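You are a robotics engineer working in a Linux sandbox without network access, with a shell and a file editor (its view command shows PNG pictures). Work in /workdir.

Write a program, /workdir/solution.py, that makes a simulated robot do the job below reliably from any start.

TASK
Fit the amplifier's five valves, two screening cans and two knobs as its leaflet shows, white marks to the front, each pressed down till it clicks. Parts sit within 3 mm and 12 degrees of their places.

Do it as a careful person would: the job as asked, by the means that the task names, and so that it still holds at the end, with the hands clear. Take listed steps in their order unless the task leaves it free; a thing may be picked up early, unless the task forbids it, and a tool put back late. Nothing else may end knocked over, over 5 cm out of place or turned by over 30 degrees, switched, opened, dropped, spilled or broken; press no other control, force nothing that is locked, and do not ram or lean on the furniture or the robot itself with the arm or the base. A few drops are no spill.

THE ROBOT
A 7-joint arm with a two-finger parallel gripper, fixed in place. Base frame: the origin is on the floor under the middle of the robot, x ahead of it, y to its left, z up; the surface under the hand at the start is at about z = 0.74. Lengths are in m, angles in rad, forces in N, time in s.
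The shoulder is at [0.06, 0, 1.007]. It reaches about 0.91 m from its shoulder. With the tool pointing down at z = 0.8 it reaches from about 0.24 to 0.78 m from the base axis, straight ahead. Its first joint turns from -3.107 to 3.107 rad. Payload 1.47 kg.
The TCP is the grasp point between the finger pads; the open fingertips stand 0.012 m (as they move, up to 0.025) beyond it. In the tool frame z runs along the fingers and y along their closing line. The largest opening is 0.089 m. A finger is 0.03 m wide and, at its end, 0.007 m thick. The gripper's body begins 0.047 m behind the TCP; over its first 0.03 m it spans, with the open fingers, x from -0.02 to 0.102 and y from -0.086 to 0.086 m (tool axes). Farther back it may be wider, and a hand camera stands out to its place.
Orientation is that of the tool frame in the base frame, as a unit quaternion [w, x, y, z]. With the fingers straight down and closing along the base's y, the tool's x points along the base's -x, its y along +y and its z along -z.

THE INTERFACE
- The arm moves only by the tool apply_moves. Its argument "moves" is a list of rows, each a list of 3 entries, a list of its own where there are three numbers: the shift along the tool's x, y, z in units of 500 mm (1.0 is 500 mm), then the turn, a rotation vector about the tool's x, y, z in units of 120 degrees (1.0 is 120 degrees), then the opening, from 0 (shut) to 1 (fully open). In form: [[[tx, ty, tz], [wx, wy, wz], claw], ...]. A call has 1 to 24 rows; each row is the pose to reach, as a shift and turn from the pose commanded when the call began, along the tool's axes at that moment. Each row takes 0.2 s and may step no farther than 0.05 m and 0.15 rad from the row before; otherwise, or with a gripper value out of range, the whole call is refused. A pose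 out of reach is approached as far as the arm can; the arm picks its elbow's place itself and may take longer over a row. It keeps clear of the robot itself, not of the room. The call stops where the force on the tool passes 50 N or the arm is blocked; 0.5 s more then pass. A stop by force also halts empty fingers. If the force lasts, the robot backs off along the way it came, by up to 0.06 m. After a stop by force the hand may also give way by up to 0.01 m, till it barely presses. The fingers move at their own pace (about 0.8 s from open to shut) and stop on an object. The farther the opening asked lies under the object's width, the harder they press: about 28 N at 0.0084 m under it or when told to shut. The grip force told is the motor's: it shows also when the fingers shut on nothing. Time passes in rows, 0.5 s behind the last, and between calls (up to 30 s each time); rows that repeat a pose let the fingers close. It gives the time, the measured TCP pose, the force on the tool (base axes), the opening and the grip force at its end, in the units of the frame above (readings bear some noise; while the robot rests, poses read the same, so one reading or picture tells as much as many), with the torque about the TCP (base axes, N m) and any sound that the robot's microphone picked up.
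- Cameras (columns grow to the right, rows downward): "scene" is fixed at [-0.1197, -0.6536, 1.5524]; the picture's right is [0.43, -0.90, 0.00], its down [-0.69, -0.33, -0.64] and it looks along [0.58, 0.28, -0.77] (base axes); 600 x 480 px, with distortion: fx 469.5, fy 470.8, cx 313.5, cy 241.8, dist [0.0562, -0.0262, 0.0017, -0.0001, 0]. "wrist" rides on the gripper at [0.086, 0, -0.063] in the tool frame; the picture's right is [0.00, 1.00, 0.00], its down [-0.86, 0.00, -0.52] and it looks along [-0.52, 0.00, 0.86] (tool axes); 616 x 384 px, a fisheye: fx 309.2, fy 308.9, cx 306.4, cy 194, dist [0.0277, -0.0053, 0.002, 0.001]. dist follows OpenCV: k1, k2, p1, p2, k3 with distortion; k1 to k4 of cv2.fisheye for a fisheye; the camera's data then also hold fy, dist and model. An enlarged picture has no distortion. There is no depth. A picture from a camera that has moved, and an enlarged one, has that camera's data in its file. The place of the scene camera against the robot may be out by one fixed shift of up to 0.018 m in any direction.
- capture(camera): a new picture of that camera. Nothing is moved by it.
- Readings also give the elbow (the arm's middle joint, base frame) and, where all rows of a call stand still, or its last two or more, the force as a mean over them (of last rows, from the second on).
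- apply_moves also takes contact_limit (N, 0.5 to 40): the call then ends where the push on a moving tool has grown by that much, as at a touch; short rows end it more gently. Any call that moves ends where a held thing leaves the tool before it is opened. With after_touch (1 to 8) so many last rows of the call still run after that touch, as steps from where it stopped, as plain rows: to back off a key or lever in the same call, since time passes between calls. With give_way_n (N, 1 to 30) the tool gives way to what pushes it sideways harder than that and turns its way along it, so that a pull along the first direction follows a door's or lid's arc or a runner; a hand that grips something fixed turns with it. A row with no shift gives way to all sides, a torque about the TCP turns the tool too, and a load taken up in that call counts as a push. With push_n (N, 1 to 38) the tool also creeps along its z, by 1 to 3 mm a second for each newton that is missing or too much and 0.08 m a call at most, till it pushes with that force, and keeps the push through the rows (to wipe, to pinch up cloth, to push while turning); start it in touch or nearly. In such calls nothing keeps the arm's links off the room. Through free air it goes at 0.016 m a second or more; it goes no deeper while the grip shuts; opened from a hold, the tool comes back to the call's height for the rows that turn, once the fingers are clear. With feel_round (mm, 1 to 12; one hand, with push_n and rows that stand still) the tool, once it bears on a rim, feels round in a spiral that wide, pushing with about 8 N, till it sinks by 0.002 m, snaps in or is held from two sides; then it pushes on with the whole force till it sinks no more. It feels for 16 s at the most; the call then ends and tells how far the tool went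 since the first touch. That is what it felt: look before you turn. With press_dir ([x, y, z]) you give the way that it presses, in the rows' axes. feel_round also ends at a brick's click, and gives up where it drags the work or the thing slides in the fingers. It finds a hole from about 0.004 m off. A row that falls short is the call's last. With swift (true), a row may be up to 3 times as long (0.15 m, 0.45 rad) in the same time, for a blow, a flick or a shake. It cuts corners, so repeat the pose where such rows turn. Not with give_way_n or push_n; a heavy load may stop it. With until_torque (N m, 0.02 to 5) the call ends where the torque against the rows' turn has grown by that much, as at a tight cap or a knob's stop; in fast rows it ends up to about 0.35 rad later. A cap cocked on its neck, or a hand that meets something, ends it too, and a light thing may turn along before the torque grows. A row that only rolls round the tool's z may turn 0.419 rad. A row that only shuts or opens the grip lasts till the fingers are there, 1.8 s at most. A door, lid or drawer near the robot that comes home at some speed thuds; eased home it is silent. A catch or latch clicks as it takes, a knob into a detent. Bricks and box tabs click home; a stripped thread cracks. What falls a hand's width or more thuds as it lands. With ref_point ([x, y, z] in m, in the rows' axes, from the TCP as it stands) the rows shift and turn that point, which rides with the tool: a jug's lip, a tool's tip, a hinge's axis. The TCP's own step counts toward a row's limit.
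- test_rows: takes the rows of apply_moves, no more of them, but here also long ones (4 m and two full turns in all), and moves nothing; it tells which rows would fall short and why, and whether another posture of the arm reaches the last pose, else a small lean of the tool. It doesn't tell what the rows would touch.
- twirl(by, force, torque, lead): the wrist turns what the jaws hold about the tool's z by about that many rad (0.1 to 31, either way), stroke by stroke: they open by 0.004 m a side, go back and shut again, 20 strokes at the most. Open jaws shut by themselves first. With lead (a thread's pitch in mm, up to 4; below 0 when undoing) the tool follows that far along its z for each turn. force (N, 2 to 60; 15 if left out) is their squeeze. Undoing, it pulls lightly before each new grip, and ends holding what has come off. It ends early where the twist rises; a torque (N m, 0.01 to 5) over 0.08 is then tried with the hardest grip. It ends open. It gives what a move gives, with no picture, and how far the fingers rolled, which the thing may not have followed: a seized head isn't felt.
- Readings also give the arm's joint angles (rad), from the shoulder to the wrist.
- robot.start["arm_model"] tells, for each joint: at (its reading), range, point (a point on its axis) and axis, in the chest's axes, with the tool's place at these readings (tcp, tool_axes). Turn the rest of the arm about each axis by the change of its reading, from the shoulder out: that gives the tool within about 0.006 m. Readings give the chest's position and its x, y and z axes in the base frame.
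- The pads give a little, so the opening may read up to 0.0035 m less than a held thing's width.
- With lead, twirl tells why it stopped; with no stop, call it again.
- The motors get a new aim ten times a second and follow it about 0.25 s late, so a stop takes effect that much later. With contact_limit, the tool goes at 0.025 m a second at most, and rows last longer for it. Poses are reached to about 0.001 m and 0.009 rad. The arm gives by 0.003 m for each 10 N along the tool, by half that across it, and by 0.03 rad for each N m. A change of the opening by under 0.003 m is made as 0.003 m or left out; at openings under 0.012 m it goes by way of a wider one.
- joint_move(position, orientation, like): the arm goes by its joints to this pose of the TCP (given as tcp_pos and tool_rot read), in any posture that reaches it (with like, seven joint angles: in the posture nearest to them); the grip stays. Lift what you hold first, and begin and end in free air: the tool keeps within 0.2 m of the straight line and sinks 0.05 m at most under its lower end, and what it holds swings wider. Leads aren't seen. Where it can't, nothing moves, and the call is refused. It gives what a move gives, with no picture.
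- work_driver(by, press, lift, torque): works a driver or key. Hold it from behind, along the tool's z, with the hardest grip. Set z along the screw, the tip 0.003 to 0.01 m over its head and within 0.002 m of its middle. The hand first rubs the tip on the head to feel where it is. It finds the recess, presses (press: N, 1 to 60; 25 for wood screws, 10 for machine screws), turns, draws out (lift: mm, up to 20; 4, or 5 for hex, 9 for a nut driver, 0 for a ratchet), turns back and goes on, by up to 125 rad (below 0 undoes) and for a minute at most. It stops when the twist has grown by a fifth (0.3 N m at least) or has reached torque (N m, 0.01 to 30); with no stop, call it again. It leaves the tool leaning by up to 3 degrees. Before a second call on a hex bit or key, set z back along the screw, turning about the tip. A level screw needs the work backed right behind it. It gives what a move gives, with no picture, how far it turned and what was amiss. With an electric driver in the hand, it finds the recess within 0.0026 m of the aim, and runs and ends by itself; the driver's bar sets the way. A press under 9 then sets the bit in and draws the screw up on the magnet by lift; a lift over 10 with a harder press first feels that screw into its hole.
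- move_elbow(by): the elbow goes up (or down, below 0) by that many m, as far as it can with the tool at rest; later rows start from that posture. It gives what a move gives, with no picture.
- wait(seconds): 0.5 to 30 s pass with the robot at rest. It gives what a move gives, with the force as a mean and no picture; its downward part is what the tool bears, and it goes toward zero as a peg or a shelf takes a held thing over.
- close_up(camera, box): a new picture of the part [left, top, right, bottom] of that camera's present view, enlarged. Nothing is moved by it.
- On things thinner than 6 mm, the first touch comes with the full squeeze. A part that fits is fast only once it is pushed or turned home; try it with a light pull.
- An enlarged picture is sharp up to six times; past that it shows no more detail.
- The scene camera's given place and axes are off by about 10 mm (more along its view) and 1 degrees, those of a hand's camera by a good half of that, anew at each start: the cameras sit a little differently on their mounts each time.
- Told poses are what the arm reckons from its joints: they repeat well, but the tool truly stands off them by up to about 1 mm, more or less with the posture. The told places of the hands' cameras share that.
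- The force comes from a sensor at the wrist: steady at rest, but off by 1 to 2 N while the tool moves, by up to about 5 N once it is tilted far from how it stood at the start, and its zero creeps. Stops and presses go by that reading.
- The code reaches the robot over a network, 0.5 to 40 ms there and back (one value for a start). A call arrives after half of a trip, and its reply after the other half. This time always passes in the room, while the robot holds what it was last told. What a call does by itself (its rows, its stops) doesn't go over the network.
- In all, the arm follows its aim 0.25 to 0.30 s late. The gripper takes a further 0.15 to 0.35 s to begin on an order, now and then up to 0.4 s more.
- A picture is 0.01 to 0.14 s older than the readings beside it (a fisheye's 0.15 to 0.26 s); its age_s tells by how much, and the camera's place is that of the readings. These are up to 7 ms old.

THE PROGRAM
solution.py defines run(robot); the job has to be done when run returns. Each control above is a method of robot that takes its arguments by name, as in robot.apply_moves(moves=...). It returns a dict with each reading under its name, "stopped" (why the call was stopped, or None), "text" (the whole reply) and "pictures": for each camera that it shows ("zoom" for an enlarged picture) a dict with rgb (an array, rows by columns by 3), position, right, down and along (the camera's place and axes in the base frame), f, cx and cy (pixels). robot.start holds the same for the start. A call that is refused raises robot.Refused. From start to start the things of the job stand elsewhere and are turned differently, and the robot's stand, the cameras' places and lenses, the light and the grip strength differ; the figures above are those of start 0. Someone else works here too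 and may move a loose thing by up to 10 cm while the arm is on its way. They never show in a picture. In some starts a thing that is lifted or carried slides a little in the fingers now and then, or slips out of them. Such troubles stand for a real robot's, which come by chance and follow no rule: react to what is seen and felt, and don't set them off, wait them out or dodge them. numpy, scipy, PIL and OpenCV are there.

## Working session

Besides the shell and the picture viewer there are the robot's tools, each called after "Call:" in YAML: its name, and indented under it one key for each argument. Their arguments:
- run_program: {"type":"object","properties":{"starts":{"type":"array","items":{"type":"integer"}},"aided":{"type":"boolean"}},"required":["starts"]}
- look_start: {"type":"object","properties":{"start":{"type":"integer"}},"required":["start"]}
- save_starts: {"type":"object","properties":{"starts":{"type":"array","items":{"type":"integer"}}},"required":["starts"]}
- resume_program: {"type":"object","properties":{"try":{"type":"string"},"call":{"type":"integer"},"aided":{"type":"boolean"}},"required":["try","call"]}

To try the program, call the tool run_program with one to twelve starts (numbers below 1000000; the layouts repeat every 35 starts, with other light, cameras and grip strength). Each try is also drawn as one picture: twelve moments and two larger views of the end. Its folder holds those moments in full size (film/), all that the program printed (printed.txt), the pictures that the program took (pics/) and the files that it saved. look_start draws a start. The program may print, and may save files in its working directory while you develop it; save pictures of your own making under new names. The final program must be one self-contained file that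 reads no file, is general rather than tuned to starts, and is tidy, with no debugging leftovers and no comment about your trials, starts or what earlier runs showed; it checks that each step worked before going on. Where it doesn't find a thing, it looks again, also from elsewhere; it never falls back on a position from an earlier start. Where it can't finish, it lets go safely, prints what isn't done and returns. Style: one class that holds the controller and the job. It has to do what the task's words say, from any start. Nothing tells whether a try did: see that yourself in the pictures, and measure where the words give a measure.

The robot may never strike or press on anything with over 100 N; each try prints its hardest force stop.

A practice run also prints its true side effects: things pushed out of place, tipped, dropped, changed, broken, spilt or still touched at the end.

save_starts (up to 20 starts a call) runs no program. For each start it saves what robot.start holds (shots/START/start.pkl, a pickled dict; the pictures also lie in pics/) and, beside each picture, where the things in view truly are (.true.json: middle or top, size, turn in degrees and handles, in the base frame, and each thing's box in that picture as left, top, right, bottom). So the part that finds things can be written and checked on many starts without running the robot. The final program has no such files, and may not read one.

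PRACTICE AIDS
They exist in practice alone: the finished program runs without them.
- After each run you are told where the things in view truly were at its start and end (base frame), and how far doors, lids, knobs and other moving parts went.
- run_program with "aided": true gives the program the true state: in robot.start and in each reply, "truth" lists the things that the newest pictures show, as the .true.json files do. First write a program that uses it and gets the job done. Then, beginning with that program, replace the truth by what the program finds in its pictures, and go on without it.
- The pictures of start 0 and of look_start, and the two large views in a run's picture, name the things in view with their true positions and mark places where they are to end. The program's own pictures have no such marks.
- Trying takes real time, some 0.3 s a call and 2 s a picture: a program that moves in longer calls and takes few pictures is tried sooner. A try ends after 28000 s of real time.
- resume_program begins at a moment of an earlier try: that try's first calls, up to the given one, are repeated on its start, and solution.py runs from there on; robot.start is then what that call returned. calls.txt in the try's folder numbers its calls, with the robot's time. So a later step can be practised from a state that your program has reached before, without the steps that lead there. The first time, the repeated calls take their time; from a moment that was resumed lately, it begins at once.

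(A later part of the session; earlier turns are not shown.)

```bash
cd /workdir; sed -n 1,270p dev/p4_job.py
```

```text
    # ------------------------------------------------------------ finding the parts

    def scan(self, centre, turns=(35, -35)):
        """Pictures of the table round a point, from these sides of the way to the robot."""
        views = []
        for turn in turns:
            headings = heading(self.shoulder - centre) + np.array([turn, 0.6 * turn, 1.4 * turn, 0, 2 * turn]) * DEG
            for pose in self.viewpoints(centre, 0.33, headings, (0, 10, 20, 30), free_sight=False)[:1]:
                self.travel(pose)
                views.append(self.look(centre, 0.23))
        return views

    def has_room(self, kind, middles):
        """Whether a part's middle could be at these points; a can has room for a fitted valve."""
        inside = [part for part in self.parts if kind is CAN and part.kind is RED and part.seat]
        return self.clearance(middles, inside) > 5 * MM

    def in_sight(self, points, views):
        """Whether points lie clear of the chassis and the leaflet, and are not hidden by them from the views."""
        seen = self.fixed_clearance(points) > 0.012
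        for view, share in product(views, np.linspace(0.07, 0.5, 7)):
            seen &= self.fixed_clearance(points + share * (view.pose[:3, 3] - points)) > 0
        return seen

    def sightings(self, kind, tilt, spots, views, fallen=False, where=True):
        """The parts that the views may show resting at a tilt on one of the spots of a grid."""
        poses = stances(kind, tilt)
        free = where & self.in_sight(spots + 0.03 * UP, views)
        free &= self.has_room(kind, spots + carry(poses[0], kind.height / 2 * UP))
        if not views or not free.any():
            return []
        allowed = np.zeros((len(poses), *free.shape), bool)
        allowed[:, free] = [has_tint(kind, pose, spots[free], views) for pose in poses]
        fits = [fit_unknown(kind, pose, views, 4 * MM, fallen)
                for pose in likely_frames(kind, poses, spots, allowed, views, 2 if fallen else 4)]
        return [Record(kind=kind, pose=pose, share=share, fallen=fallen, seat=None) for pose, share in fits]

    def laid_out(self, kind, centre, views):
        """Sightings of parts as they are laid out: valves in their racks, the others on the table."""
        spots = grid(0.25, 3 * MM) + [*centre[:2], self.table + (RACK_TOP - TABLE if kind.spigot else 0)]
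        return [part for tilt in ((0, 90) if kind is CAN else (0,)) for part in self.sightings(kind, tilt, spots, views)]

    def fallen(self, kind, centre, views):
        """Sightings of parts in any attitude, also on or against a rack or the chassis."""
        spots = grid(0.25, 4 * MM) + [*centre[:2], self.table]
        for rack in self.racks:
            spots[box_distance(carry(inverse(rack), spots), *RACK_BOX) < 0, 2] = rack[2, 3]
        spots[box_distance(carry(inverse(self.chassis), spots), *CHASSIS_BOX) < 0, 2] = self.chassis[2, 3] + PLATE
        uneven = cv2.dilate(np.uint8(spots[..., 2] > self.table), np.ones((19, 19))) > 0
        steady, propped = ((0, 102, 180), ()) if kind is KNOB else ((0, 90), (22, 65, 115))
        return [part for tilt, rise in product(steady + propped, MM * np.array([0, 8, 16, 24]))
                for part in self.sightings(kind, tilt, spots + rise * UP, views, fallen=True,
                                           where=uneven | (tilt in steady and rise == 0))]

    def is_missing(self, kind):
        return sum(part.kind is kind for part in self.parts) < sum(seat.kind is kind for seat in self.seats)

    def take_up(self, sightings, sure, doubts):
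        """Lists the missing parts among the sightings; up to `doubts` that are not `sure` get a near look first."""
        for part in sorted(sightings, key=lambda part: -part.share):
            if part.share < 0.3 or not self.is_missing(part.kind) or not self.has_room(part.kind, middle_of(part)):
                continue
            self.parts.append(part)
            if part.share < sure and not (doubts and self.inspect(part)):
                doubts = max(doubts - 1, 0)
                self.forget(part)
            elif part.kind.spigot and not part.fallen:
                self.racks.append(frame(part.pose[:3, 3], self.chassis[:3, :3]))

    def forget(self, part):
        self.parts = [other for other in self.parts if other is not part]

    def survey(self):
        """Finds all parts, looking first on both sides of the chassis."""
        sightings = []
        for side in (1, -1):
            centre = carry(self.chassis, [0.04, 0.29 * side, TABLE + 0.02])
            views = self.scan(centre)
            sightings += [part for kind in KINDS for part in self.laid_out(kind, centre, views)]
        self.take_up(sightings, sure=0.55, doubts=4)
        for kind in KINDS:
            self.search(kind)

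    def seek(self, kind, near, turns=(35, -35)):
        """Looks round a point for a missing part."""
        centre = np.array([*near[:2], self.table + 0.02])
        views = self.scan(centre, turns)
        self.take_up(self.laid_out(kind, centre, views), sure=1, doubts=1)
        if self.is_missing(kind):
            self.take_up(self.fallen(kind, centre, views), sure=1, doubts=2)

    def search(self, kind):
        """Looks over the table, from changing sides, for as long as a part of this kind is missing."""
        places = [(0.04, 0.29), (0.04, -0.29), (0.12, 0), (0.24, 0.3), (0.24, -0.3), (0, 0.5), (0, -0.5)]
        for turns, place in product([(55, -15), (15, -55)], places):
            if self.is_missing(kind):
                self.seek(kind, carry(self.chassis, [*place, 0]), turns)
        if self.is_missing(kind):
            raise Impasse(f"a {kind.name} is nowhere to be seen")

    def lose(self, part):
        """Drops a part that is not where it was from the list, and looks for it round there."""
        self.forget(part)
        self.seek(part.kind, middle_of(part))
        raise Setback(f"the {part.kind.name} was not where it had been")

    def inspect(self, part):
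        """Measures a part from near, a lying one from its ends, and finds its white mark; False if it is not there."""
        kind, middle, views = part.kind, middle_of(part), []
        if abs(part.pose[2, 2]) > 0.9:
            first, turns, leans = heading(self.shoulder - middle), (35, -35, 105, -105, 150), (10, 20, 0, 32)
        else:
            first, turns, leans = heading(part.pose[:3, 2]), (0, 180, 60, 240, -60, 120), (20, 32, 10)
        for turn in turns:
            headings = first + (turn + np.array([0, 15, -15, 30, -30, 45])) * DEG
            poses = self.viewpoints(middle, 0.2, headings, leans, ignore=[part])
            if poses:
                self.travel(poses[0])
                views.append(self.look(middle, 0.065))
            if not poses or len(views) < 2:
                continue
            pose, part.share = fit_unknown(kind, part.pose, views, 6 * MM, part.fallen)
            self.debug('refit', kind, part.share, pose, views[-1], kind, pose)
            if part.share < 0.43:
                return False
            mark = find_mark(kind, pose, views) if kind.marks and is_upright(pose) else 0
            part.pose = pose @ spun(mark or 0)
            if mark is not None:
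                return True
        if len(views) < 2:
            return False
        seen_from = np.array([heading(view.pose[:3, 3] - middle) for view in views])
        unseen = max(np.arange(0, 360, 5) * DEG, key=lambda angle: abs(wrap(angle - seen_from)).min())
        part.pose = part.pose @ spun(unseen - heading(part.pose[:3, 0]))
        return True

    # ------------------------------------------------------------ planning

    def upper_side(self, part):
        """The heading, in a tilted part's frame, of its upper side; if it is upside down, of that toward the robot."""
        return heading((UP if part.pose[2, 2] > -0.9 else self.shoulder - middle_of(part)) @ part.pose[:3, :3])

    def grasps(self, part):
        """Tool frames in the part's frame, the likeliest first."""
        kind = part.kind
        if not is_upright(part.pose):
            top, tilt = self.upper_side(part) / DEG, np.arccos(np.clip(part.pose[2, 2], -1, 1)) / DEG
            heights = kind.height * np.array([0.2] if kind is KNOB else [0.7, 0.5, 0.3])
            choices = [(abs(roll) + abs(lean + 45) / 2 + 40 * k, height, top + roll + 90 - 90 * side, side * (tilt + lean))
                       for roll, lean, side in product((0, 15, -15, 30, -30), range(-55, 56, 10), (1, -1))
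                       for k, height in enumerate(heights)]
            least_depth = (3 if kind is KNOB else 8) * MM
        elif kind is KNOB:
            spins = [end + side * spin for end in (0, 180) for side in (1, -1) for spin in (0, 8, 15, 21, 27, 45, 90)]
            choices = [(abs(lean) + 60 * np.sin(spin * DEG) ** 2, kind.grip, spin, lean)
                       for spin, lean in product(spins, LEANS)]
            least_depth = 21 * MM
        else:
            choices = [(abs(lean) + abs(spin) / 20, kind.grip, spin, lean)
                       for spin, lean in product(range(-180, 180, 15), LEANS)]
            least_depth = 8 * MM
        hand, floor, found = hand_points(kind.width), max(lowest_point(kind, part.pose), self.table), []
        for _, height, spin, lean in sorted(choices):
            grasp = frame(height * UP) @ hand_frame(spin * DEG, lean * DEG)
            tool = part.pose @ grasp
            back = max(floor + 4.2 * MM - carry(tool, hand)[:, 2].min(), 0) / max(-tool[2, 2], 0.1)
            if fingertip(kind.width) - back > least_depth:
                found.append(grasp @ frame(-back * UP))
        return np.array(found).reshape(-1, 4, 4)

    def reaches(self, tools, lift):
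        """Whether the arm reaches tool frames, and can draw back from them and rise over them."""
        if not len(tools):
            return np.zeros(0, bool)
        return np.all([self.postures(poses)[1]
                       for poses in (tools, frame(lift * UP) @ tools, tools @ frame(-APPROACH * UP))], 0)

    def hand_gap(self, tool, part):
        """How far the hand stays from other things when it takes or frees a part; 0 if it meets the table."""
        hand = np.vstack([hand_points(part.kind.width), hand_points(part.kind.width + OPEN_MARGIN)])
        points = carry(tool, hand)
        if points[:, 2].min() < self.table + 2 * MM:
            return 0
        return self.clearance(np.vstack([points, points[::2] - APPROACH * tool[:3, 2]]), [part]).min()

    def plan(self, part, goals, facing=180):
        """The first grasp and goal of a part that the arm can serve without touching anything, or None.

        facing: within how many degrees of the front the camera has to be at the goal
        """
        goals, grasps = np.array(goals).reshape(-1, 4, 4), self.grasps(part)
        grasps = grasps[self.reaches(part.pose @ grasps, 0.05)]
        for gap, grasp in product((10 * MM, 3 * MM), grasps):
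            tools = goals @ grasp
            handy = abs(wrap(heading(tools[:, :3, 0].T) - heading(self.chassis[:3, 0]))) <= facing * DEG
            handy &= tools[:, 2, 2] < -0.15
            if handy.any() and self.hand_gap(part.pose @ grasp, part) > gap:
                for goal in goals[handy][self.reaches(tools[handy], part.kind.hover)]:
                    if self.hand_gap(goal @ grasp, part) > gap:
                        return grasp, goal
        return None

    def plan_fitting(self, part, seat):
        """A grasp that takes a part straight to its seat, with the camera before it where it sees the marks."""
        turns = [0] if seat.kind.marks else np.arange(0, 360, 15) * DEG
        goals = [self.chassis @ frame(seat.place, (0, 0, turn)) for turn in turns]
        return self.plan(part, goals, facing=30 if part.kind is KNOB else 48) if is_upright(part.pose) else None

    def free_spots(self, part, in_rack):
        """Points where a part can be set down: empty rack holes, or places on the table before the chassis."""
        if in_rack:
            spots, room = [rack[:3, 3] for rack in self.racks], 0.04
        else:
            places = [(x, y, TABLE) for x in (0.18, 0.22) for y in np.linspace(-0.2, 0.2, 9)]
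            spots, room = carry(self.chassis, places), 0.1
        others = [middle_of(other) for other in self.parts if other is not part or not in_rack]
        spots = [spot for spot in spots if all(np.linalg.norm((spot - other)[:2]) > room for other in others)]
        return sorted(spots, key=lambda spot: abs(np.linalg.norm((spot - self.shoulder)[:2]) - 0.42))[:4]

    def relay_goals(self, part):
        """Lists of frames in which a part may be set down on its way, the handiest list first."""
        kind, front = part.kind, self.chassis[:3, 0]
        top = np.pi if is_upright(part.pose) else self.upper_side(part)
        for tilt in kind.tilts[:1] if is_upright(part.pose) else kind.tilts:
            spots = self.free_spots(part, in_rack=kind.spigot and not tilt)
            goals = [shifted(resting(kind, tilt, heading(front) + turn), spot) @ spun(np.pi - top)
                     for spot, turn in product(spots, np.arange(0, 360, 15) * DEG)]
            if goals and is_upright(part.pose) and kind.marks:
                yield from ([goal for goal in goals if goal[:3, 0] @ front > np.cos(off * DEG)] for off in (25, 70))
            if goals and 60 < tilt < 120:
                raising = frame(0.7 * kind.height * UP) @ hand_frame(top, (tilt - 40) * DEG)
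                handy = np.array(goals)[self.reaches(goals @ raising, 0.1)]
                yield from ([goal for goal in handy if goal[:3, 2] @ front > least] for least in (0.6, -0.1))
            yield goals

    def plan_relay(self, part):
        """A grasp and a place for a part that cannot be fitted as it is."""
        for goals in self.relay_goals(part):
            if goals and (plan := self.plan(part, goals)):
                return plan
        raise Setback(f"the {part.kind.name} cannot be reached")

    # ------------------------------------------------------------ handling

    def pick(self, part, grasp):
        """Takes a part, following it with the camera till the fingers hold it."""
        kind = part.kind
        self.opening = kind.width + OPEN_MARGIN
        self.travel(part.pose @ grasp @ frame(-APPROACH * UP))
        view = self.look(middle_of(part), 0.065)
        pose, share = fit_resting(kind, part.pose, [view], 4 * MM)
        self.debug('refit', kind, share, inverse(part.pose) @ pose, view, kind, pose)
        if share < 0.35:
            self.lose(part)
        part.pose = pose
        self.settle(pose @ grasp @ frame(-APPROACH * UP), [0, 0, 0])
        if self.feel(pose @ grasp):
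            self.let_go()
            self.lose(part)
        self.settle(pose @ grasp, [0, 0, 0])
        self.set_opening(0)
        if not kind.width - 7 * MM < self.width < 2 * kind.radius + 4 * MM:
            self.let_go(kind)
            self.lose(part)
        self.held, part.in_hand = part, inverse(self.tool) @ pose
        self.measure_held(just_taken=True)

    def look_at_held(self):
        return self.look(carry(self.tool @ self.held.in_hand, [0, 0, 0.1 * self.held.kind.height]), 0.055)
```

```bash
cd /workdir; sed -n 270,520p dev/p4_job.py
```

```text
        return self.look(carry(self.tool @ self.held.in_hand, [0, 0, 0.1 * self.held.kind.height]), 0.055)

    def measure_held(self, just_taken=False):
        """Measures how the part sits in the fingers, and returns the picture."""
        self.check_hold()
        part, view = self.held, self.look_at_held()
        kind, pose = part.kind, self.tool @ part.in_hand
        closing = self.tool[:3, 1]
        sideways = unit(np.cross(closing, UP))

        def fit(guess, aside, across, down, pivot):
            shifts = MM * np.array([aside * sideways, across * closing, down * UP])
            turns = DEG * np.array([pivot * closing, 0.5 * np.cross(closing, pose[:3, 2])])
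            return fit_outline(kind, guess, [view], np.block([[shifts, 0 * shifts], [0 * turns, turns]]))

        if just_taken:
            fitted, share = max((fit(shifted(pose, k * 3 * MM * sideways), 2, 2, 0.3, 1) for k in (0, 1, -1)),
                                key=lambda found: found[1])
        else:
            fitted, share = fit(pose, 0.3, 1, 0.3, 0.3)
            if share < part.clarity - 0.08:
                poses = [self.tool @ frame(turn=(0, pivot * DEG, 0)) @ part.in_hand for pivot in range(-24, 25, 3)]
                spots = grid(22 * MM, MM) @ [sideways, UP, closing] - 8 * MM * UP
                guesses = likely_frames(kind, poses, spots, [abs(spots @ sideways) < 14 * MM] * len(poses), [view], 5)
                slid = max((fit(guess, 2, 1, 2, 2) for guess in [pose, *guesses]), key=lambda found: found[1])
                if slid[1] > share + 0.05:
                    fitted, share = slid
        part.clarity = share if just_taken else max(share, part.clarity - 0.05)
        if share > 0.3:
            mark = find_mark(kind, fitted, [view]) if kind.marks and is_upright(fitted) else None
            part.in_hand = inverse(self.tool) @ fitted @ spun(mark or 0)
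        self.debug('held', just_taken, share, inverse(pose) @ self.tool @ part.in_hand, pose, view, kind, fitted)
        return view

    def locate(self, view, goal, landmark):
        """Corrects a goal frame by what the picture shows of its socket, shaft or rack hole."""
        if landmark == "pins":
            pixels = pin_holes(view, goal, 4 * MM)
            if pixels is None:
                return goal
            fit = least_squares(lambda x: (project(view, carry(goal, PIN_RING) + [*x, 0]) - pixels).ravel(), [0, 0], x_scale=MM)
            return shifted(goal, [*fit.x, 0])
        if landmark == "tick":
            shift = find_tick(view, goal)
            return goal if shift is None else shifted(goal, shift)
        doubt = 8 * MM if landmark is RACK_HOLE else 2 * MM
        view = masked(view, carry(self.tool, self.held_points()))
        spots = grid(1.5 * doubt, doubt / 4) + goal[:3, 3]
        guess = [*likely_frames(landmark, [frame(turn=goal[:3, :3])], spots, [np.ones(spots.shape[:2], bool)], [view], 1), goal][0]
        fitted, share = fit_outline(landmark, guess, [view], np.diag([doubt, doubt, 0.2 * MM, 0, 0, 0])[:3])
        self.debug('landmark', '', share, inverse(goal) @ fitted, view, landmark, fitted)
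        return fitted if share > 0.3 else goal

    def lower(self, goal, landmark, entry):
        """Brings the held part over a goal and feels it down to there; returns the goal as measured."""
        part = self.held
        kind = part.kind

        def over(aim, height):
            return shifted(aim, height * UP) @ inverse(part.in_hand)

        def settle_over(aim, height):
            self.settle(over(aim, height), carry(part.in_hand, -kind.spigot * UP))

        def height_left():
            self.check_hold()
            return (self.tool @ part.in_hand)[2, 3] - goal[2, 3]

        self.travel(over(goal, kind.hover))
        for turn, reach in ((0, 4), (0, 6), (6, 6), (-6, 8)):
            for _ in range(3):
                goal = self.locate(self.measure_held(), goal, landmark)
                change = np.linalg.norm((over(goal, kind.hover) - self.tool)[:3, 3])
                self.debug('goal', landmark, change, goal)
                if change < 4 * MM:
                    break
                settle_over(goal, kind.hover)
            aim = goal @ spun(turn * DEG)
            if kind.hover > entry + 0.03:
                settle_over(aim, kind.hover)
                self.feel(over(aim, entry + 8 * MM))
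            if height_left() < entry + 0.03:
                settle_over(aim, entry + 5 * MM)
                self.feel(over(aim, -6 * MM))
            self.debug('hop', (0, 0, turn), height_left(), inverse(aim) @ self.tool @ part.in_hand)
            if 4 * MM < height_left() < entry + 6 * MM:
                self.send(np.zeros((3, 3)), push_n=8, feel_round=reach, press_dir=(-self.tool[2, :3]).tolist())
                self.ease_off()
                self.debug('hop', (9, 9, 9), height_left(), inverse(aim) @ self.tool @ part.in_hand)
            if height_left() < entry / 2 + 4 * MM:
                self.measure_held()
                off = inverse(goal) @ self.tool @ part.in_hand
                self.debug('off', off)
                square = off[2, 2] > np.cos(8 * DEG) and (landmark != "tick" or off[0, 0] > np.cos(7 * DEG))
                if height_left() < 5 * MM and np.linalg.norm(off[:3, 3]) < 8 * MM and square:
                    return goal
            self.move(shifted(self.tool, (kind.hover - height_left()) * UP))
        raise Setback(f"the {kind.name} did not go down into its place")

    def nudge(self, shift):
        """Shifts the commanded pose, in the base axes."""
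        return self.send([shift @ self.tool[:3, :3]])

    def press(self, most):
        """Presses straight down in small steps till it clicks or slides, and eases off; returns the force reached."""
        start = self.tool[2, 3]
        for _ in range(16):
            load = self.force - self.free_force
            if self.clicked or load[2] > most or start - self.tool[2, 3] > 5 * MM:
                break
            if not self.nudge(np.r_[np.clip(0.25 * load[:2], -1, 1), -2.5] * MM):
                break
            self.debug('press', 0, self.tool[2, 3], self.force)
        reached = self.force[2] - self.free_force[2]
        self.ease_off()
        self.debug('eased', self.tool[2, 3], self.force)
        return reached

    def ease_off(self):
        """Takes back the push, stopping short of a pull."""
        for _ in range(6):
            load = self.force - self.free_force
            if load[2] < 3:
                break
            self.nudge(load * [0.2, 0.2, 0.36] * MM)

    def let_go(self, kind=None):
        """Opens the fingers and draws the hand back."""
        if self.held:
            kind, self.held.pose = self.held.kind, self.tool @ self.held.in_hand
        self.held = None
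        if kind:
            self.set_opening(kind.width + OPEN_MARGIN)
        self.move(self.tool @ frame(-APPROACH * UP))

    def put_down(self, goal):
        """Stands the held valve in a rack hole, or sets the held part down where it first touches."""
        part = self.held
        if part.kind.spigot and is_upright(goal):
            goal = self.lower(goal, RACK_HOLE, part.kind.spigot)
        else:
            self.travel(shifted(goal, 0.03 * UP) @ inverse(part.in_hand))
            self.measure_held()
            self.settle(shifted(goal, 0.015 * UP) @ inverse(part.in_hand), [0, 0, 0])
            self.feel(shifted(goal, -0.02 * UP) @ inverse(part.in_hand))
            self.ease_off()
            self.check_hold()
        self.let_go()
        part.pose, part.fallen = shifted(goal, (part.pose - goal)[:3, 3] * [1, 1, 0]), goal[2, 2] < 0.99

    def press_from_above(self, part):
        """Presses on a part's top with the shut fingers; True if it clicks, or bears a hard push at its full depth."""
        top = carry(part.pose, part.kind.height * UP)
        hand, front = hand_points(0), heading(self.chassis[:3, 0])
        for lean, spin in product((0, 8, 16, 24), (25, -25, 50, -50, 75, -75)):
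            pose = frame(top) @ hand_frame(front + spin * DEG, lean * DEG) @ frame(-fingertip(0) * UP)
            if (self.postures([pose, shifted(pose, 0.03 * UP)])[1].all()
                    and self.clearance(carry(pose, hand), [part]).min() > 3 * MM):
                break
        else:
            return False
        self.withdraw()
        self.set_opening(0)
        self.travel(shifted(pose, 0.012 * UP))
        self.settle(shifted(pose, 0.012 * UP), [0, 0, 0])
        firm = self.feel(shifted(pose, -0.008 * UP)) and self.press(40) > 37
        deep = abs(self.tool[2, 3] - pose[2, 3]) < 2 * MM
        self.move(shifted(pose, 0.03 * UP))
        return self.clicked or (firm and deep)

    # ------------------------------------------------------------ the job

    def fetch(self, seat):
        """Picks up a part for a seat, standing it up or turning it first if need be; returns its goal."""
        self.search(seat.kind)
        part = min((part for part in self.parts if part.kind is seat.kind and not part.seat),
                   key=lambda part: np.linalg.norm(middle_of(part) - carry(self.chassis, seat.place)))
        for _ in range(4):
            if not self.inspect(part):
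                self.lose(part)
            plan = self.plan_fitting(part, seat)
            grasp, goal = plan or self.plan_relay(part)
            self.debug('plan', bool(plan), grasp, goal)
            self.pick(part, grasp)
            if plan:
                return goal
            self.put_down(goal)
        raise Impasse(f"the {part.kind.name} could not be set up for fitting")

    def fit(self, seat):
        """Fits a part to a seat and presses it down till it clicks."""
        if not seat.part:
            goal = self.fetch(seat)
            self.clicked = False
            goal = self.lower(goal, seat.landmark, seat.kind.entry)
            seat.part, self.held.seat = self.held, seat
            self.press(26)
            self.let_go()
            seat.part.pose = goal
        if not self.clicked and not self.press_from_above(seat.part):
            seat.part.seat, seat.part = None, None
            raise Setback(f"the {seat.kind.name} did not click")

    def recover(self):
        """Gets the hand empty after a setback, and looks for a part that has slipped out of it."""
        part = self.held
        if part and self.width > 0.5 * part.kind.width:
            try:
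                self.put_down(part.pose)
                return
            except Setback:
                self.let_go()
        if part:
            self.held = None
            self.forget(part)
            self.set_opening(MAX_OPENING)
            self.seek(part.kind, self.tool[:3, 3])

    def attempt(self, step, *arguments, times=8):
        """Takes a step up anew after each setback; whether it worked in the end."""
        for _ in range(times):
            try:
                self.recover()
                step(*arguments)
                return True
            except (Setback, self.robot.Refused) as trouble:
                print(f"Setback: {trouble}.")
                if isinstance(trouble, Impasse):
                    break
        return False

    def prepare(self):
        self.parts, self.racks = [], []
        self.find_chassis()
        self.calibrate()
        self.survey()

    def withdraw(self):
        self.move(self.raised(self.tool, 0.2)[0])

    def run(self):
        waiting = list(self.seats)
        if self.attempt(self.prepare, times=3):
            while waiting and self.attempt(self.fit, waiting[0]):
                waiting.pop(0)
        self.attempt(self.withdraw, times=3)
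        print("Not fitted: " + ", ".join(seat.kind.name for seat in waiting) if waiting else "All parts are fitted.")
```

```bash
cd /workdir; cat dev/hook.py; cat dev/drop_tail.py; cat dev/t11.py; cat dev/lg.py; ls runs | tail -20
```

```text
import time, pickle
np.set_printoptions(suppress=True,precision=2,linewidth=200)
def fmt(a):
    if isinstance(a,np.ndarray) and a.shape==(4,4): return f'[{(a[:3,3]*1e3).round(1)} {(rotation_vector(a)/DEG).round(1)}]'
    if isinstance(a,Record): return getattr(a,'name','shape')
    if isinstance(a,(float,np.floating)): return f'{a:.4f}'
    return str(a)
class Dev(AmplifierFitter):
    n=0; calls=0; test_feel=True
    def log(self,*a):
        with open('log.txt','a') as f: print(f'{self.reply["clock"]:.0f}s c{self.calls}',*[fmt(x) for x in a],file=f)
    def note(self,reply):
        super().note(reply); self.calls+=1
        if self.calls>1400 or time.process_time()>900: raise SystemExit('dev cap')
        if reply.get('heard') or (reply['stopped'] and 'as much as was asked' not in reply['stopped'] and 'it sank' not in reply['stopped']): self.log('REPLY',reply.get('heard'),reply['stopped'],self.tool,self.width,self.force)
    def picture(self,camera,box):
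        self.calls+=1
        return super().picture(camera,box)
    def debug(self,*a):
        if a[0] in('held','landmark','refit'):
            view,kind,pose=a[-3:]; a=a[:-3]; self.n+=1
            if a[0]=='held':
                pickle.dump(dict(rgb=cv2.imencode('.png',view.rgb.astype(np.uint8))[1],view={k:getattr(view,k) for k in ('f','centre','pose','tool','width')},kind=kind.name,prior=a[-1],fitted=pose,resting=a[1]),open(f'd{self.n:03d}.pkl','wb')); a=a[:-1]
            im=np.ascontiguousarray(255*(view.rgb/255)**0.7*(0.6+0.4*open_field(view)[...,None]),np.float32)
            px,n,s=outline_pixels(kind,pose[None,:3,3],pose[None,:3,2],view,72)
            for p in px[0][s[0]]: cv2.circle(im,(int(p[0]*16),int(p[1]*16)),20,(0,255,0),-1,cv2.LINE_AA,4)
            cv2.imwrite(f'd{self.n:03d}_{a[0]}.jpg',im[...,::-1].astype(np.uint8)); a+=(f'd{self.n}',self.width)
        if a[0]=='goal': a=a[:3]+(inverse(self.chassis)@a[3],)
        if a[0]=='press': self.pr=getattr(self,'pr','')+f' {a[2]*1e3:.1f}:{a[3][2]:.0f}/{np.hypot(*a[3][:2]):.0f}'; return
        if a[0]=='eased': a=a+(self.pr,); self.pr=''
        self.log(*a)
    def take_up(self,sightings,sure,doubts):
        n=len(self.parts); super().take_up(sightings,sure,doubts)
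        for p in self.parts[n:]: self.log('part',p.kind,(carry(inverse(self.chassis),middle_of(p))*1e3).round(),'tilt',round(np.arccos(np.clip(p.pose[2,2],-1,1))/DEG),p.share,p.fallen)
    def scan(self,centre,turns=(35,-35)):
        views=super().scan(centre,turns); self.n+=1
        pickle.dump(dict(views=[dict({k:getattr(v,k) for k in ('f','centre','pose','tool','width')},rgb=cv2.imencode('.png',v.rgb.astype(np.uint8))[1]) for v in views],centre=centre,chassis=self.chassis,table=self.table,racks=self.racks,parts=[(p.kind.name,p.pose,bool(p.seat)) for p in self.parts]),open(f's{self.n:03d}.pkl','wb'))
        self.log('scan',f's{self.n}',len(views),time.process_time())
        return views
    def swing(self,pose,first,last):
        c=self.calls; super().swing(pose,first,last)
        if self.calls>c+1: self.log('SWING fallback',first,last,self.joints)
    def survey(self):
        self.log('chassis',self.chassis,'cam',self.camera_error)
        super().survey()
    def fit(self,seat):
        self.log('=== FIT',seat.kind,seat.place*1e3)
        try: return super().fit(seat)
        except Setback as e: self.log('SETBACK',e); raise
def run(robot):
    Dev(robot).run()

class Drop(Dev):
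    todrop=False
    def pick(self,part,grasp):
        super().pick(part,grasp)
        if not self.todrop: return
        self.todrop=False; rng=self.rng
        mode=MODES[rng.integers(len(MODES))]
        hover=shifted(self.chassis@frame(self.seat.place),part.kind.hover*UP)@inverse(part.in_hand)
        up=self.raised(self.tool,0.15)[0]
        if mode=='lift':
            self.move(shifted(self.tool,rng.uniform(0.0,0.04)*UP)); self.opening=part.kind.width+0.006; self.move(shifted(self.tool,0.08*UP),step=0.02)
        elif mode=='swing':
            f=rng.uniform(0.1,0.9)
            self.move(up); self.move(shifted(up,f*(hover[:3,3]-up[:3,3])*[1,1,0]))
            self.set_opening(part.kind.width+0.006)
        else:
            self.travel(hover); self.set_opening(part.kind.width+0.006)
        self.set_opening(0); self.note(self.robot.wait(seconds=2))
        r=self.robot.capture(camera='scene')
        self.log('NOTE dropped',mode,*[str((carry(inverse(self.chassis),t['centre'])*1e3).round())+' T'+str(t['tilt']) for t in r.get('truth',[]) if part.kind.name.split()[0] in t['name']])
    def run(self):
        self.prepare()
        self.rng=np.random.default_rng(int(abs(self.chassis[1,3])*1e6))
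        for k,seat in enumerate(self.seats):
            self.todrop=self.rng.random()<PROB[k]; self.seat=seat
            if not self.attempt(self.fit,seat,times=6): print('FAILED',k,seat.kind.name)
        self.attempt(self.withdraw)
MODES=['lift','lift','lift','swing']; PROB=[0.5,0.3,0.3,0.3,0.3,0.3,0.3,0.6,0.6]
def run(robot):
    Drop(robot).run()
import sys,pickle; sys.path.insert(0,'/workdir')
from solution import *
np.set_printoptions(suppress=True,precision=3,linewidth=200)
s=pickle.load(open('shots/0/start.pkl','rb'))
A=AmplifierFitter(Record(start=s))
def F(p,r): return frame(np.array(p)*MM,np.array(r)*DEG)
for j0,chs,goal,grasp in [([0.353, 0.094, 0.094, 2.066, -0.429, 0.668, -2.203],None,F([390.9,-271.2,740.5],[0,0,64]),F([11.3,0,61.3],[0,-115,0])),
  ([0.86, 1.044, -0.049, 0.621, 0.143, 1.068, 2.896],None,F([588.6,400.1,786.6],[0,0,-90]),F([0,0,68],[-79.2,137.1,16.8]))]:
    A.held=Record(kind=CAN,in_hand=inverse(grasp)); A.width=0.041; A.opening=0
    for h in (0.15,0.19,0.24):
        end,last=A.raised(shifted(goal,0.084*UP)@grasp,h)
        print(h,end[:3,3],last)
        path=A.forward(np.linspace(j0,last,13))[0]
        p=path[:,:3,3]; d=unit(p[-1]-p[0]); off=(p-p[0])-np.outer((p-p[0])@d,d)
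        print(' off',np.linalg.norm(off,axis=1).max(),'sink',min(p[0,2],p[-1,2])-p[:,2].min(), 'rise',p[:,2].max())
import sys,re,glob
# compact per-part summary of run logs
for d in sys.argv[1:]:
    out=[]; cur=None
    for l in open(d+'/log.txt'):
        w=l.split()
        if '=== FIT' in l: cur=[w[4][:3]+'@'+w[1]+':']; out.append(cur)
        elif cur is None: continue
        elif w[2]=='plan': cur.append('P' if w[3]=='True' else 'R')
        elif w[2]=='hop': cur.append('h%.1f'%(1e3*float(re.search(r'\) (\S+)',l).group(1))))
        elif w[2]=='held':
            v=[float(x) for x in re.findall(r'-?\d+\.\d*',l.split('[[')[1].split(']]')[0])]
            big=max(map(abs,v[:3]))>1.6 or max(map(abs,v[3:]))>3 or float(w[4])<0.65
            if big: cur.append(f"{'G' if w[3]=='True' else 'S'}({float(w[4]):.2f} {' '.join('%.0f'%x for x in v)} {w[-2]})")
        elif w[2]=='REPLY': cur.append(w[3] if w[3]!='None' else 'STOP['+' '.join(w[4:14])+']')
        elif w[2]=='eased': cur.append('F'+w[-1].split(':')[-1])
        elif w[2]=='SETBACK': cur.append('!!'+' '.join(w[3:])+'!!')
        elif w[2]=='NOTE': cur.append('<'+' '.join(w[3:])+'>')
    print(d.split('/')[-1],' | '.join(' '.join(c) for c in out))
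025_start12
025_start14
025_start15
025_start16
025_start4
025_start8
026_start15
026_start6
026_start8
027_start14
027_start17
027_start18
028_start14
028_start17
028_start18
028_start19
028_start20
028_start22
028_start23
028_start24
```

```bash
cd /workdir; ls runs/028_start20 | head -30; cat runs/028_start20/printed.txt; grep -n "FIT knob" runs/028_start20/log.txt; tail -70 runs/028_start20/log.txt | cut -c1-220
```

```text
calls.txt
d003_refit.jpg
d004_refit.jpg
d005_refit.jpg
d006.pkl
d006_held.jpg
d007.pkl
d007_held.jpg
d008.pkl
d008_held.jpg
d009_refit.jpg
d010_refit.jpg
d011.pkl
d011_held.jpg
d012.pkl
d012_held.jpg
d013.pkl
d013_held.jpg
d014_refit.jpg
d015_refit.jpg
d016.pkl
d016_held.jpg
d017.pkl
d017_held.jpg
d018.pkl
d018_held.jpg
d019_refit.jpg
d020_refit.jpg
d021.pkl
d021_held.jpg
Setback: the screening can was not where it had been.
Setback: the knob slipped out of the fingers.
Setback: the knob could not be set up for fitting.
Not fitted: knob, knob
130:698s c477 === FIT knob [ 68. -80. -12.]
145:827s c552 === FIT knob [ 68. -80. -12.]
494s c344 hop (0, 0, 0) 0.0161 [[-0.3  0.2 16.1] [-0.4 -0.2  0.2]]
514s c347 hop (9, 9, 9) 0.0016 [[ 0.2 -0.6  1.6] [ 0.4 -0.5 -2.1]]
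514s c348 held False 0.9804 [[-0.2 -0.1  0.1] [0.1 0.2 0. ]] d41 0.0404
514s c348 off [[-0.1 -0.7  1.7] [ 0.5 -0.4 -2.1]]
519s c355 REPLY snap None [[536.8  50.4 851. ] [ 70.6 165.3   0.2]] 0.0404 [-3.   0.1 16.6]
520s c357 eased 0.8510 [4.6 0.2 3. ]  856.6:4/4 856.4:7/4 856.4:10/4 856.3:15/3 856.2:18/5 856.1:22/4 851.0:17/3
524s c359 === FIT screening can [ 12. 120. -16.]
540s c367 refit screening can 0.5737 [[ 644.9 -447.4  761.8] [-107.1   33.7  107.5]] d42 0.0624
540s c367 plan False [[-11.4  -0.   61.4] [ -0.  115.2   0. ]] [[ 405.1 -200.1  761.8] [ 110.    30.1 -110. ]]
547s c371 refit screening can 0.6778 [[ 1.4 -1.2  1.4] [ 0.1 -0.  -0. ]] d43 0.0624
562s c384 held True 0.8782 [[ 0.1 -1.3 -1.3] [ 0.  -0.2 -0. ]] d44 0.0408
567s c388 held False 0.7079 [[-0.   0.9 -0.4] [ 0.1 -0.1 -0. ]] d45 0.0408
589s c404 refit screening can 0.8078 [[ 334.9 -238.3  762.8] [-23.8  87.8  23.8]] d46 0.0628
589s c404 plan False [[-11.8   0.   64.2] [  0.  124.9  -0. ]] [[369.1 -70.5 741.3] [  -0.    -0.  -104.4]]
597s c408 refit screening can 0.8266 [[ 0.  -1.3  0.9] [0. 0. 0.]] d47 0.0628
611s c421 held True 0.8797 [[ 0.3 -0.4  0.2] [ 0.3 -0.3  0. ]] d48 0.0404
619s c425 held False 0.8636 [[-0.1  0.5 -0.3] [ 0.2 -0.   0. ]] d49 0.0404
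640s c438 refit screening can 0.7280 [[367.6 -71.6 742.2] [  -0.3    0.  -104.4]] d50 0.0624
640s c438 plan True [[ 0.  0. 68.] [163.1 -67.6  11.4]] [[ 538.4 -188.7  787.3] [  -0.    -0.  -179.4]]
651s c442 refit screening can 0.8965 [[-0.8  1.3  0.1] [-0.   0.2  0. ]] d51 0.0624
662s c451 held True 0.8792 [[-0.   0.1 -0.2] [-0.1  0.1  0. ]] d52 0.0404
671s c455 held False 0.9674 [[  1.   -1.4 -19. ] [-0.8 -1.1 -0. ]] d53 0.0404
671s c455 landmark  0.7510 [[ 1.5 -0.  -0. ] [0. 0. 0.]] d54 0.0404
671s c455 goal shape 0.0187 [[ 13.5 120.  -16. ] [0. 0. 0.]]
672s c457 held False 0.9458 [[-0.  0. -0.] [ 0.1 -0.1 -0. ]] d55 0.0404
672s c457 landmark  0.8273 [[-1.2  0.3 -0. ] [0. 0. 0.]] d56 0.0404
672s c457 goal shape 0.0013 [[ 12.3 120.2 -16. ] [0. 0. 0.]]
683s c465 hop (0, 0, 0) 0.0163 [[-0.   1.  16.3] [ 0.4 -0.2  0.2]]
690s c467 hop (9, 9, 9) 0.0038 [[ 1.9 -2.3  3.8] [-0.  -1.2  0.1]]
690s c468 held False 0.9806 [[-1.5  2.1 -0.3] [1.5 1.3 0. ]] d57 0.0404
690s c468 off [[ 0.3 -0.2  3.5] [1.5 0.1 0.1]]
694s c473 REPLY snap None [[ 538.  -189.1  875.8] [ -65.7 -160.5   -3.5]] 0.0404 [-1.   0.1 14.7]
696s c475 eased 0.8757 [ 3.7 -1.8  2.2]  877.3:1/1 877.0:5/1 876.8:8/1 876.7:12/1 875.8:15/1
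698s c477 === FIT knob [ 68. -80. -12.]
716s c485 refit knob 0.8229 [[339.1 152.  742.5] [ 0.  -0.1  0. ]] d58 0.0628
716s c485 plan False [[-0.7  0.  32.3] [178.2  -0.   25.1]] [[ 370.7 -220.5  741.3] [  -0.    -0.  -179.4]]
720s c489 refit knob 0.8149 [[-0.3 -0.6 -0. ] [-0.  0.  0.]] d59 0.0456
735s c502 held True 0.8641 [[ 0.7 -0.5 -0.1] [ 0.  -0.6  0.3]] d60 0.0240
744s c506 held False 0.8552 [[-0.2 -0.1  0.1] [ 0. -0.  0.]] d61 0.0240
765s c522 refit knob 0.6943 [[ 370.2 -219.3  742.1] [  -0.1    0.  -179.4]] d62 0.0460
765s c522 plan True [[ 0.  0. 30.] [178.5 -23.5  -0. ]] [[480.2  10.7 791.3] [  -0.    -0.  -179.4]]
775s c526 refit knob 0.8354 [[-0.5  0.8  0.2] [-0. -0.  0.]] d63 0.0460
787s c536 held True 0.9038 [[ 0.3 -0.1 -0.1] [-0.1 -0.6 -0.1]] d64 0.0232
792s c538 REPLY thud the held thing left the tool; the commanded pose is now the measured one [[ 403.3 -182.   922.6] [  87.4 -157.1   -0.5]] 0.0000 [2.  0.  0.4]
792s c538 SETBACK the knob slipped out of the fingers
803s c545 scan s65 2 51.5626
827s c552 refit knob 0.7747 [[ 378.6 -219.6  761.1] [   0.  -180.     0.1]] d66 0.0888
827s c552 part knob [172. 149. -52.] tilt 180 0.7747 True
827s c552 === FIT knob [ 68. -80. -12.]
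843s c560 refit knob 0.7828 [[ 378.3 -219.3  761.9] [  -0.  -179.9    0.1]] d67 0.0888
843s c560 plan False [[ -1.1  -0.7 -11.3] [  -6.2   -1.9 -145.4]] [[366.9 129.5 760.3] [  76.2 -163.1   -0. ]]
852s c564 refit knob 0.8094 [[-2.4 -0.7 -0.5] [-0.1  0.   0.1]] d68 0.0456
866s c577 held True 0.7856 [[-0.5 -1.4  0. ] [ 0.1 -0.  -0. ]] d69 0.0324
871s c581 held False 0.6933 [[ 3.4  1.7 -0.5] [-0.4  1.2 -0. ]] d70 0.0324
896s c597 refit knob 0.6546 [[363.4 126.9 760.8] [-76.2 163.    0. ]] d71 0.0460
896s c597 plan False [[ -1.1  -0.6 -11.3] [  -6.5   -1.6 -152.5]] [[ 370.7 -220.5  760.3] [  43.6 -174.6   -0. ]]
903s c601 refit knob 0.7987 [[-0.8  1.  -0.6] [-0.   0.1  0. ]] d72 0.0460
917s c614 held True 0.8761 [[-0.  -0.8 -0.1] [-0.3  0.6  0. ]] d73 0.0332
924s c618 held False 0.8683 [[-0.2  0.3  0.1] [-0. -0. -0.]] d74 0.0332
948s c634 refit knob 0.6142 [[ 369.  -219.9  760.9] [  43.6 -174.6    0.1]] d75 0.0460
948s c634 plan False [[ -0.6  -1.2 -11.3] [  -5.    -3.1 -116.5]] [[366.9 129.5 760.3] [ 114.6 -138.8   -0. ]]
956s c638 refit knob 0.8240 [[-1.2 -1.6 -0.6] [-0.1  0.   0. ]] d76 0.0460
967s c647 held True 0.8290 [[-1.   0.4 -0. ] [-0.5  0.2  0. ]] d77 0.0312
972s c651 held False 0.7830 [[ 0.4 -0.4  0.2] [0.  0.1 0. ]] d78 0.0312
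992s c663 refit knob 0.7016 [[367.3 127.9 761.3] [-114.5  138.8   -0.1]] d79 0.0460
992s c663 plan False [[ -0.7  -1.1 -11.3] [  -5.3   -2.8 -123.5]] [[ 370.7 -220.5  760.3] [  86.  -158.1   -0. ]]
999s c667 refit knob 0.7798 [[-1.2 -0.3 -0.6] [-0.   0.1  0. ]] d80 0.0460
1010s c676 held True 0.8092 [[-0.5  0.2  0.1] [-0.4  0.2 -0. ]] d81 0.0316
1017s c680 held False 0.7822 [[ 0.1  0.1 -0.1] [ 0. -0.  0.]] d82 0.0316
1025s c687 SETBACK the knob could not be set up for fitting
```

```bash
cd /workdir; python dev/lg.py runs/02[0-5]* runs/027* runs/028* 2>/dev/null | sed 's/|/\n/g' | grep -E " S\(|slipped" | cut -c1-200 | head -80
```

```text
(no output)
```

```bash
cd /workdir; ls runs | tr '\n' ' '; grep -n "" runs/028_start20/calls.txt | sed -n 530,545p | cut -c1-250
```

```text
002_start1 004_start1 005_start1 006_start1 007_start1 008_start1 009_start1 010_start2 011_start0 011_start26 012_start11 012_start13 012_start17 012_start28 012_start3 012_start30 012_start32 012_start5 012_start8 012_start9 013_start2 014_start2 015_start1 015_start3 015_start5 016_start9 017_start0 017_start13 017_start21 017_start26 017_start28 017_start30 018_start13 019_start26 020_start13 021_start26 022_start26 023_start26 024_start13 024_start26 024_start28 024_start4 024_start6 024_start7 025_start10 025_start11 025_start12 025_start14 025_start15 025_start16 025_start4 025_start8 026_start15 026_start6 026_start8 027_start14 027_start17 027_start18 028_start14 028_start17 028_start18 028_start19 028_start20 028_start22 028_start23 028_start24 530:530 782.6 s apply_moves
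531:531 783.6 s apply_moves
532:532 784.5 s apply_moves
533:533 785.4 s apply_moves
534:534 787.2 s apply_moves
535:535 787.2 s close_up
536:536 788.8 s apply_moves
537:537 791.6 s joint_move
538:538 793.5 s apply_moves
539:539 795.2 s joint_move
540:540 796.1 s apply_moves
541:541 796.1 s close_up
542:542 802.4 s joint_move
543:543 803.3 s apply_moves
544:544 803.4 s close_up
545:545 818.1 s joint_move
```

```bash
cd /workdir; for d in runs/01[5-9]* runs/02[0-5]* runs/027* runs/028*; do python dev/lg.py $d 2>/dev/null | tr '|' '\n' | grep -E " S\(|slipped" | sed "s#^#$(basename $d) #" | cut -c1-200; done
```

```text
015_start1  bla@c75: P S(0.94 3 0 -1 -1 4 -2 d4) h0.9 snap F24/4 
015_start1  red@c164: P h13.9 h9.9 h7.3 S(0.96 1 -1 -6 -1 -1 -2 d10) h1.1 snap F24/4 
015_start1  scr@c354: R G(0.65 -0 -1 0 0 0 0 d19) h-0.8 R S(0.83 -3 -0 0 -0 4 -0 d22) h-0.2 R h0.3 R h-0.4 R h-0.0 !!the screening can could not be set up for fitting!! 
015_start1  kno@c710: P S(0.93 -1 -0 -2 -0 2 -3 d38) h1.1 F29/4 snap F28/6 
015_start3  red@c162: P S(0.95 0 -2 0 0 1 1 d8) h1.4 snap F25/4 
015_start3  scr@c301: P S(0.92 -0 -2 0 -0 -0 -0 d15) h1.6 snap F20/3 
015_start5 015_start5 bro@c35: P S(0.83 0 -2 0 -0 -0 -0 d2) h1.2 snap F22/6 
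016_start9  scr@c304: P S(0.94 2 0 1 0 0 0 d27) h16.0 STOP[stopped in row 3: it sank and bears again, or] <> h2.0 <[-0.3 0.2 -0.5]> snap F15/8 
017_start0  scr@c263: P S(0.98 -3 0 0 0 0 -0 d29) h14.7 snap h0.0 F-5.9] 
017_start21  red@c170: P S(0.93 2 -1 -2 -0 1 -1 d19) h1.4 snap F21/4 
017_start21  scr@c253: P S(0.96 0 1 -3 -0 -1 0 d29) h0.7 snap F21/6 
017_start21  kno@c423: P S(0.93 1 0 -2 1 -2 -3 d45) h1.3 F27/5 snap F27/5 
017_start26 017_start26 bro@c35: P h1.0 S(0.89 -4 0 -7 -1 -6 -1 d4) snap F21/4 
017_start28  scr@c263: R S(0.84 -0 -0 2 0 0 0 d29) h0.7 P h1.7 snap F18/4 
017_start30  scr@c347: R G(0.60 0 -1 -2 -1 0 0 d35) S(0.90 2 1 3 0 -0 -0 d36) h0.0 P h2.1 snap F20/2 
024_start13  scr@c250: R h-0.3 P h16.1 h3.3 S(0.94 -2 -0 0 -0 2 -0 d36) snap F18/2 
024_start7  scr@c308: P S(0.92 2 -0 1 0 0 0 d35) h1.2 snap F20/4 
024_start7  kno@c362: P G(0.86 -1 0 0 -0 -0 4 d40) S(0.91 2 -1 1 0 0 -1 d41) h0.3 F28/3 snap F31/4 
025_start10  bla@c124: P h10.1 h1.5 S(0.92 3 2 2 2 -3 4 d14) snap F24/9 
025_start10  scr@c266: P S(0.97 -2 0 0 -0 0 -0 d26) h1.2 snap F22/6 
025_start10  scr@c317: P S(0.95 -1 0 2 0 1 -0 d32) h1.9 snap F14/3 
025_start10  kno@c412: P S(0.89 -2 0 0 0 0 -0 d41) h0.9 snap F20/4
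025_start12 025_start12 bro@c35: P S(0.85 0 1 -0 1 -0 -3 d4) h0.5 snap F21/2 
025_start12  bla@c125: P S(0.93 -0 -0 0 -0 0 5 d14) h1.0 snap F25/6 
025_start12  scr@c260: P S(0.98 0 -2 0 -0 -0 -0 d29) h1.3 snap F15/2 
025_start12  scr@c309: P h14.6 h2.4 S(0.96 -2 0 1 1 2 0 d37) snap F21/2 
025_start12  kno@c396: P S(0.95 -1 -1 -2 -0 0 -3 d43) h0.5 snap F24/4 
025_start14  bla@c82: P S(0.96 2 0 1 -1 2 -1 d9) h2.7 snap F23/5 
025_start14  red@c214: P S(0.92 0 0 -0 -0 0 -6 d24) h0.9 snap F23/5 
025_start14  scr@c363: R STOP[stopped in row 4: the held thing left the tool;] !!the screening can slipped out of the fingers!! 
025_start15  red@c217: P S(0.96 2 -2 -2 0 2 -1 d21) h1.0 snap F24/5 
025_start16 025_start16 bro@c35: P S(0.85 7 2 -1 2 -8 -6 d4) h1.5 snap F25/5 
025_start16  bla@c124: P S(0.94 -0 -0 0 0 0 5 d14) h1.7 snap F23/4 
025_start4  scr@c267: R h0.6 P h16.4 h2.4 S(0.91 -5 -0 0 -0 5 -0 d37) snap F15/2 
025_start8  bla@c83: P S(0.78 7 1 -13 2 -10 -2 d8) h-1.3 snap F22/2 
025_start8  red@c219: P S(0.93 1 0 -0 -0 0 -4 d22) h0.8 snap F22/4 
027_start14 027_start14 bro@c35: P thud <dropped swing [-163. -306. -44.] T85> !!the brown valve slipped out of the fingers!! 
027_start14  bro@c63: R G(0.86 -1 -0 -2 -0 1 -0 d9) S(0.66 7 -5 9 -5 -20 -0 d10) S(0.60 -0 0 -0 0 -0 0 d11) h40.6 S(0.59 0 0 -0 -0 -0 0 d12) h40.6 S(0.59 -0 -0 -0 -0 -0 0 d13) h39.3 S(0.59 0 0 -0 0 -0
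027_start14  bla@c152: P G(0.96 -2 0 0 0 -0 -1 d26) S(0.93 6 1 -10 1 -6 -7 d27) h2.3 snap F24/6 
027_start14  bla@c204: P <dropped lift [ 12. -40. 33.] T0 [ 30. 191. -48.] T91> !!the black valve slipped out of the fingers!! 
027_start14  scr@c493: R <dropped lift [ 12. -120. 23.] T0 [-54. 347. -42.] T90> !!the screening can slipped out of the fingers!! 
027_start14  scr@c526: R h-0.4 R h0.1 P S(0.93 2 -0 -2 -0 -0 0 d87) h1.7 S(0.94 -2 -0 -0 -0 1 -0 d89) snap F18/0 
027_start17 027_start17 bro@c35: P thud <dropped swing [ -47. -189. -10.] T19> !!the brown valve slipped out of the fingers!! 
027_start17  red@c299: P <dropped lift [ 54. 203. -26.] T98 [ 12. -121. 21.] T0> !!the red valve slipped out of the fingers!! 
027_start17  scr@c465: P <dropped lift [ 12. -121. 23.] T0 [ -4. 368. -23.] T0> !!the screening can slipped out of the fingers!! 
027_start18 027_start18 bro@c35: P thud <dropped swing [-126. -26. -43.] T85> !!the brown valve slipped out of the fingers!! 
027_start18  scr@c2351: R <dropped lift [ -66. -378. -41.] T90 [-62. 382. -42.] T90> !!the screening can slipped out of the fingers!! 
027_start18  kno@c4650: P <dropped lift [ 142. -347. -49.] T101 [103. 253. -53.] T0> !!the knob slipped out of the fingers!! 
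028_start14  bla@c127: P S(0.93 0 -0 -7 -0 -0 2 d16) h1.2 snap F23/3 
028_start14  scr@c318: R R thud !!the screening can slipped out of the fingers!! 
028_start14  kno@c542: P h4.9 h-1.3 S(0.90 -1 -0 2 0 -0 -1 d68) snap F28/4 
028_start17  bla@c90: P S(0.95 -0 -0 -0 -0 0 -5 d12) h1.5 snap F23/5 
028_start17  bla@c136: P S(0.95 0 0 -0 0 0 4 d17) h0.4 snap F21/2 
028_start17  scr@c383: P h14.5 h-2.8 S(0.96 3 0 5 0 -1 -0 d48) snap F18/2 
028_start18  scr@c241: P h15.2 h0.3 S(0.94 3 0 2 0 -4 -0 d33) snap F13/1 
028_start19  bla@c80: P S(0.95 4 2 -0 -1 4 -3 d11) h2.8 snap F24/5 
028_start19  scr@c254: P S(0.98 2 0 1 -0 0 -0 d32) h1.7 snap F18/1 
028_start19  scr@c301: P S(0.92 1 0 -5 -0 0 -0 d38) h1.3 snap F18/1 
028_start20  bla@c130: P S(0.97 -0 0 0 -0 0 7 d17) h2.0 snap F24/5 
028_start20  red@c173: P S(0.95 0 -0 -2 0 2 -2 d22) h1.3 S(0.81 1 -0 -2 -4 -8 0 d23) S(0.95 -1 1 3 5 10 0 d24) h1.4 snap F24/5 
028_start20  scr@c359: R R P S(0.97 1 -1 -19 -1 -1 -0 d53) h16.3 h3.8 S(0.98 -2 2 -0 2 1 0 d57) snap F15/1 
028_start20  kno@c477: R P thud !!the knob slipped out of the fingers!! 
028_start20  kno@c552: R S(0.69 3 2 -0 -0 1 -0 d70) R R R !!the knob could not be set up for fitting!!
028_start23 028_start23 bro@c35: P S(0.89 0 0 -0 0 -0 4 d6) h0.8 snap F22/5 
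028_start23  scr@c264: P h15.5 h1.3 S(0.93 2 -0 0 -0 -2 0 d33) snap F19/5 
028_start23  scr@c319: P S(0.94 1 -2 -18 -2 -0 0 d37) h1.9 snap F20/4 
```

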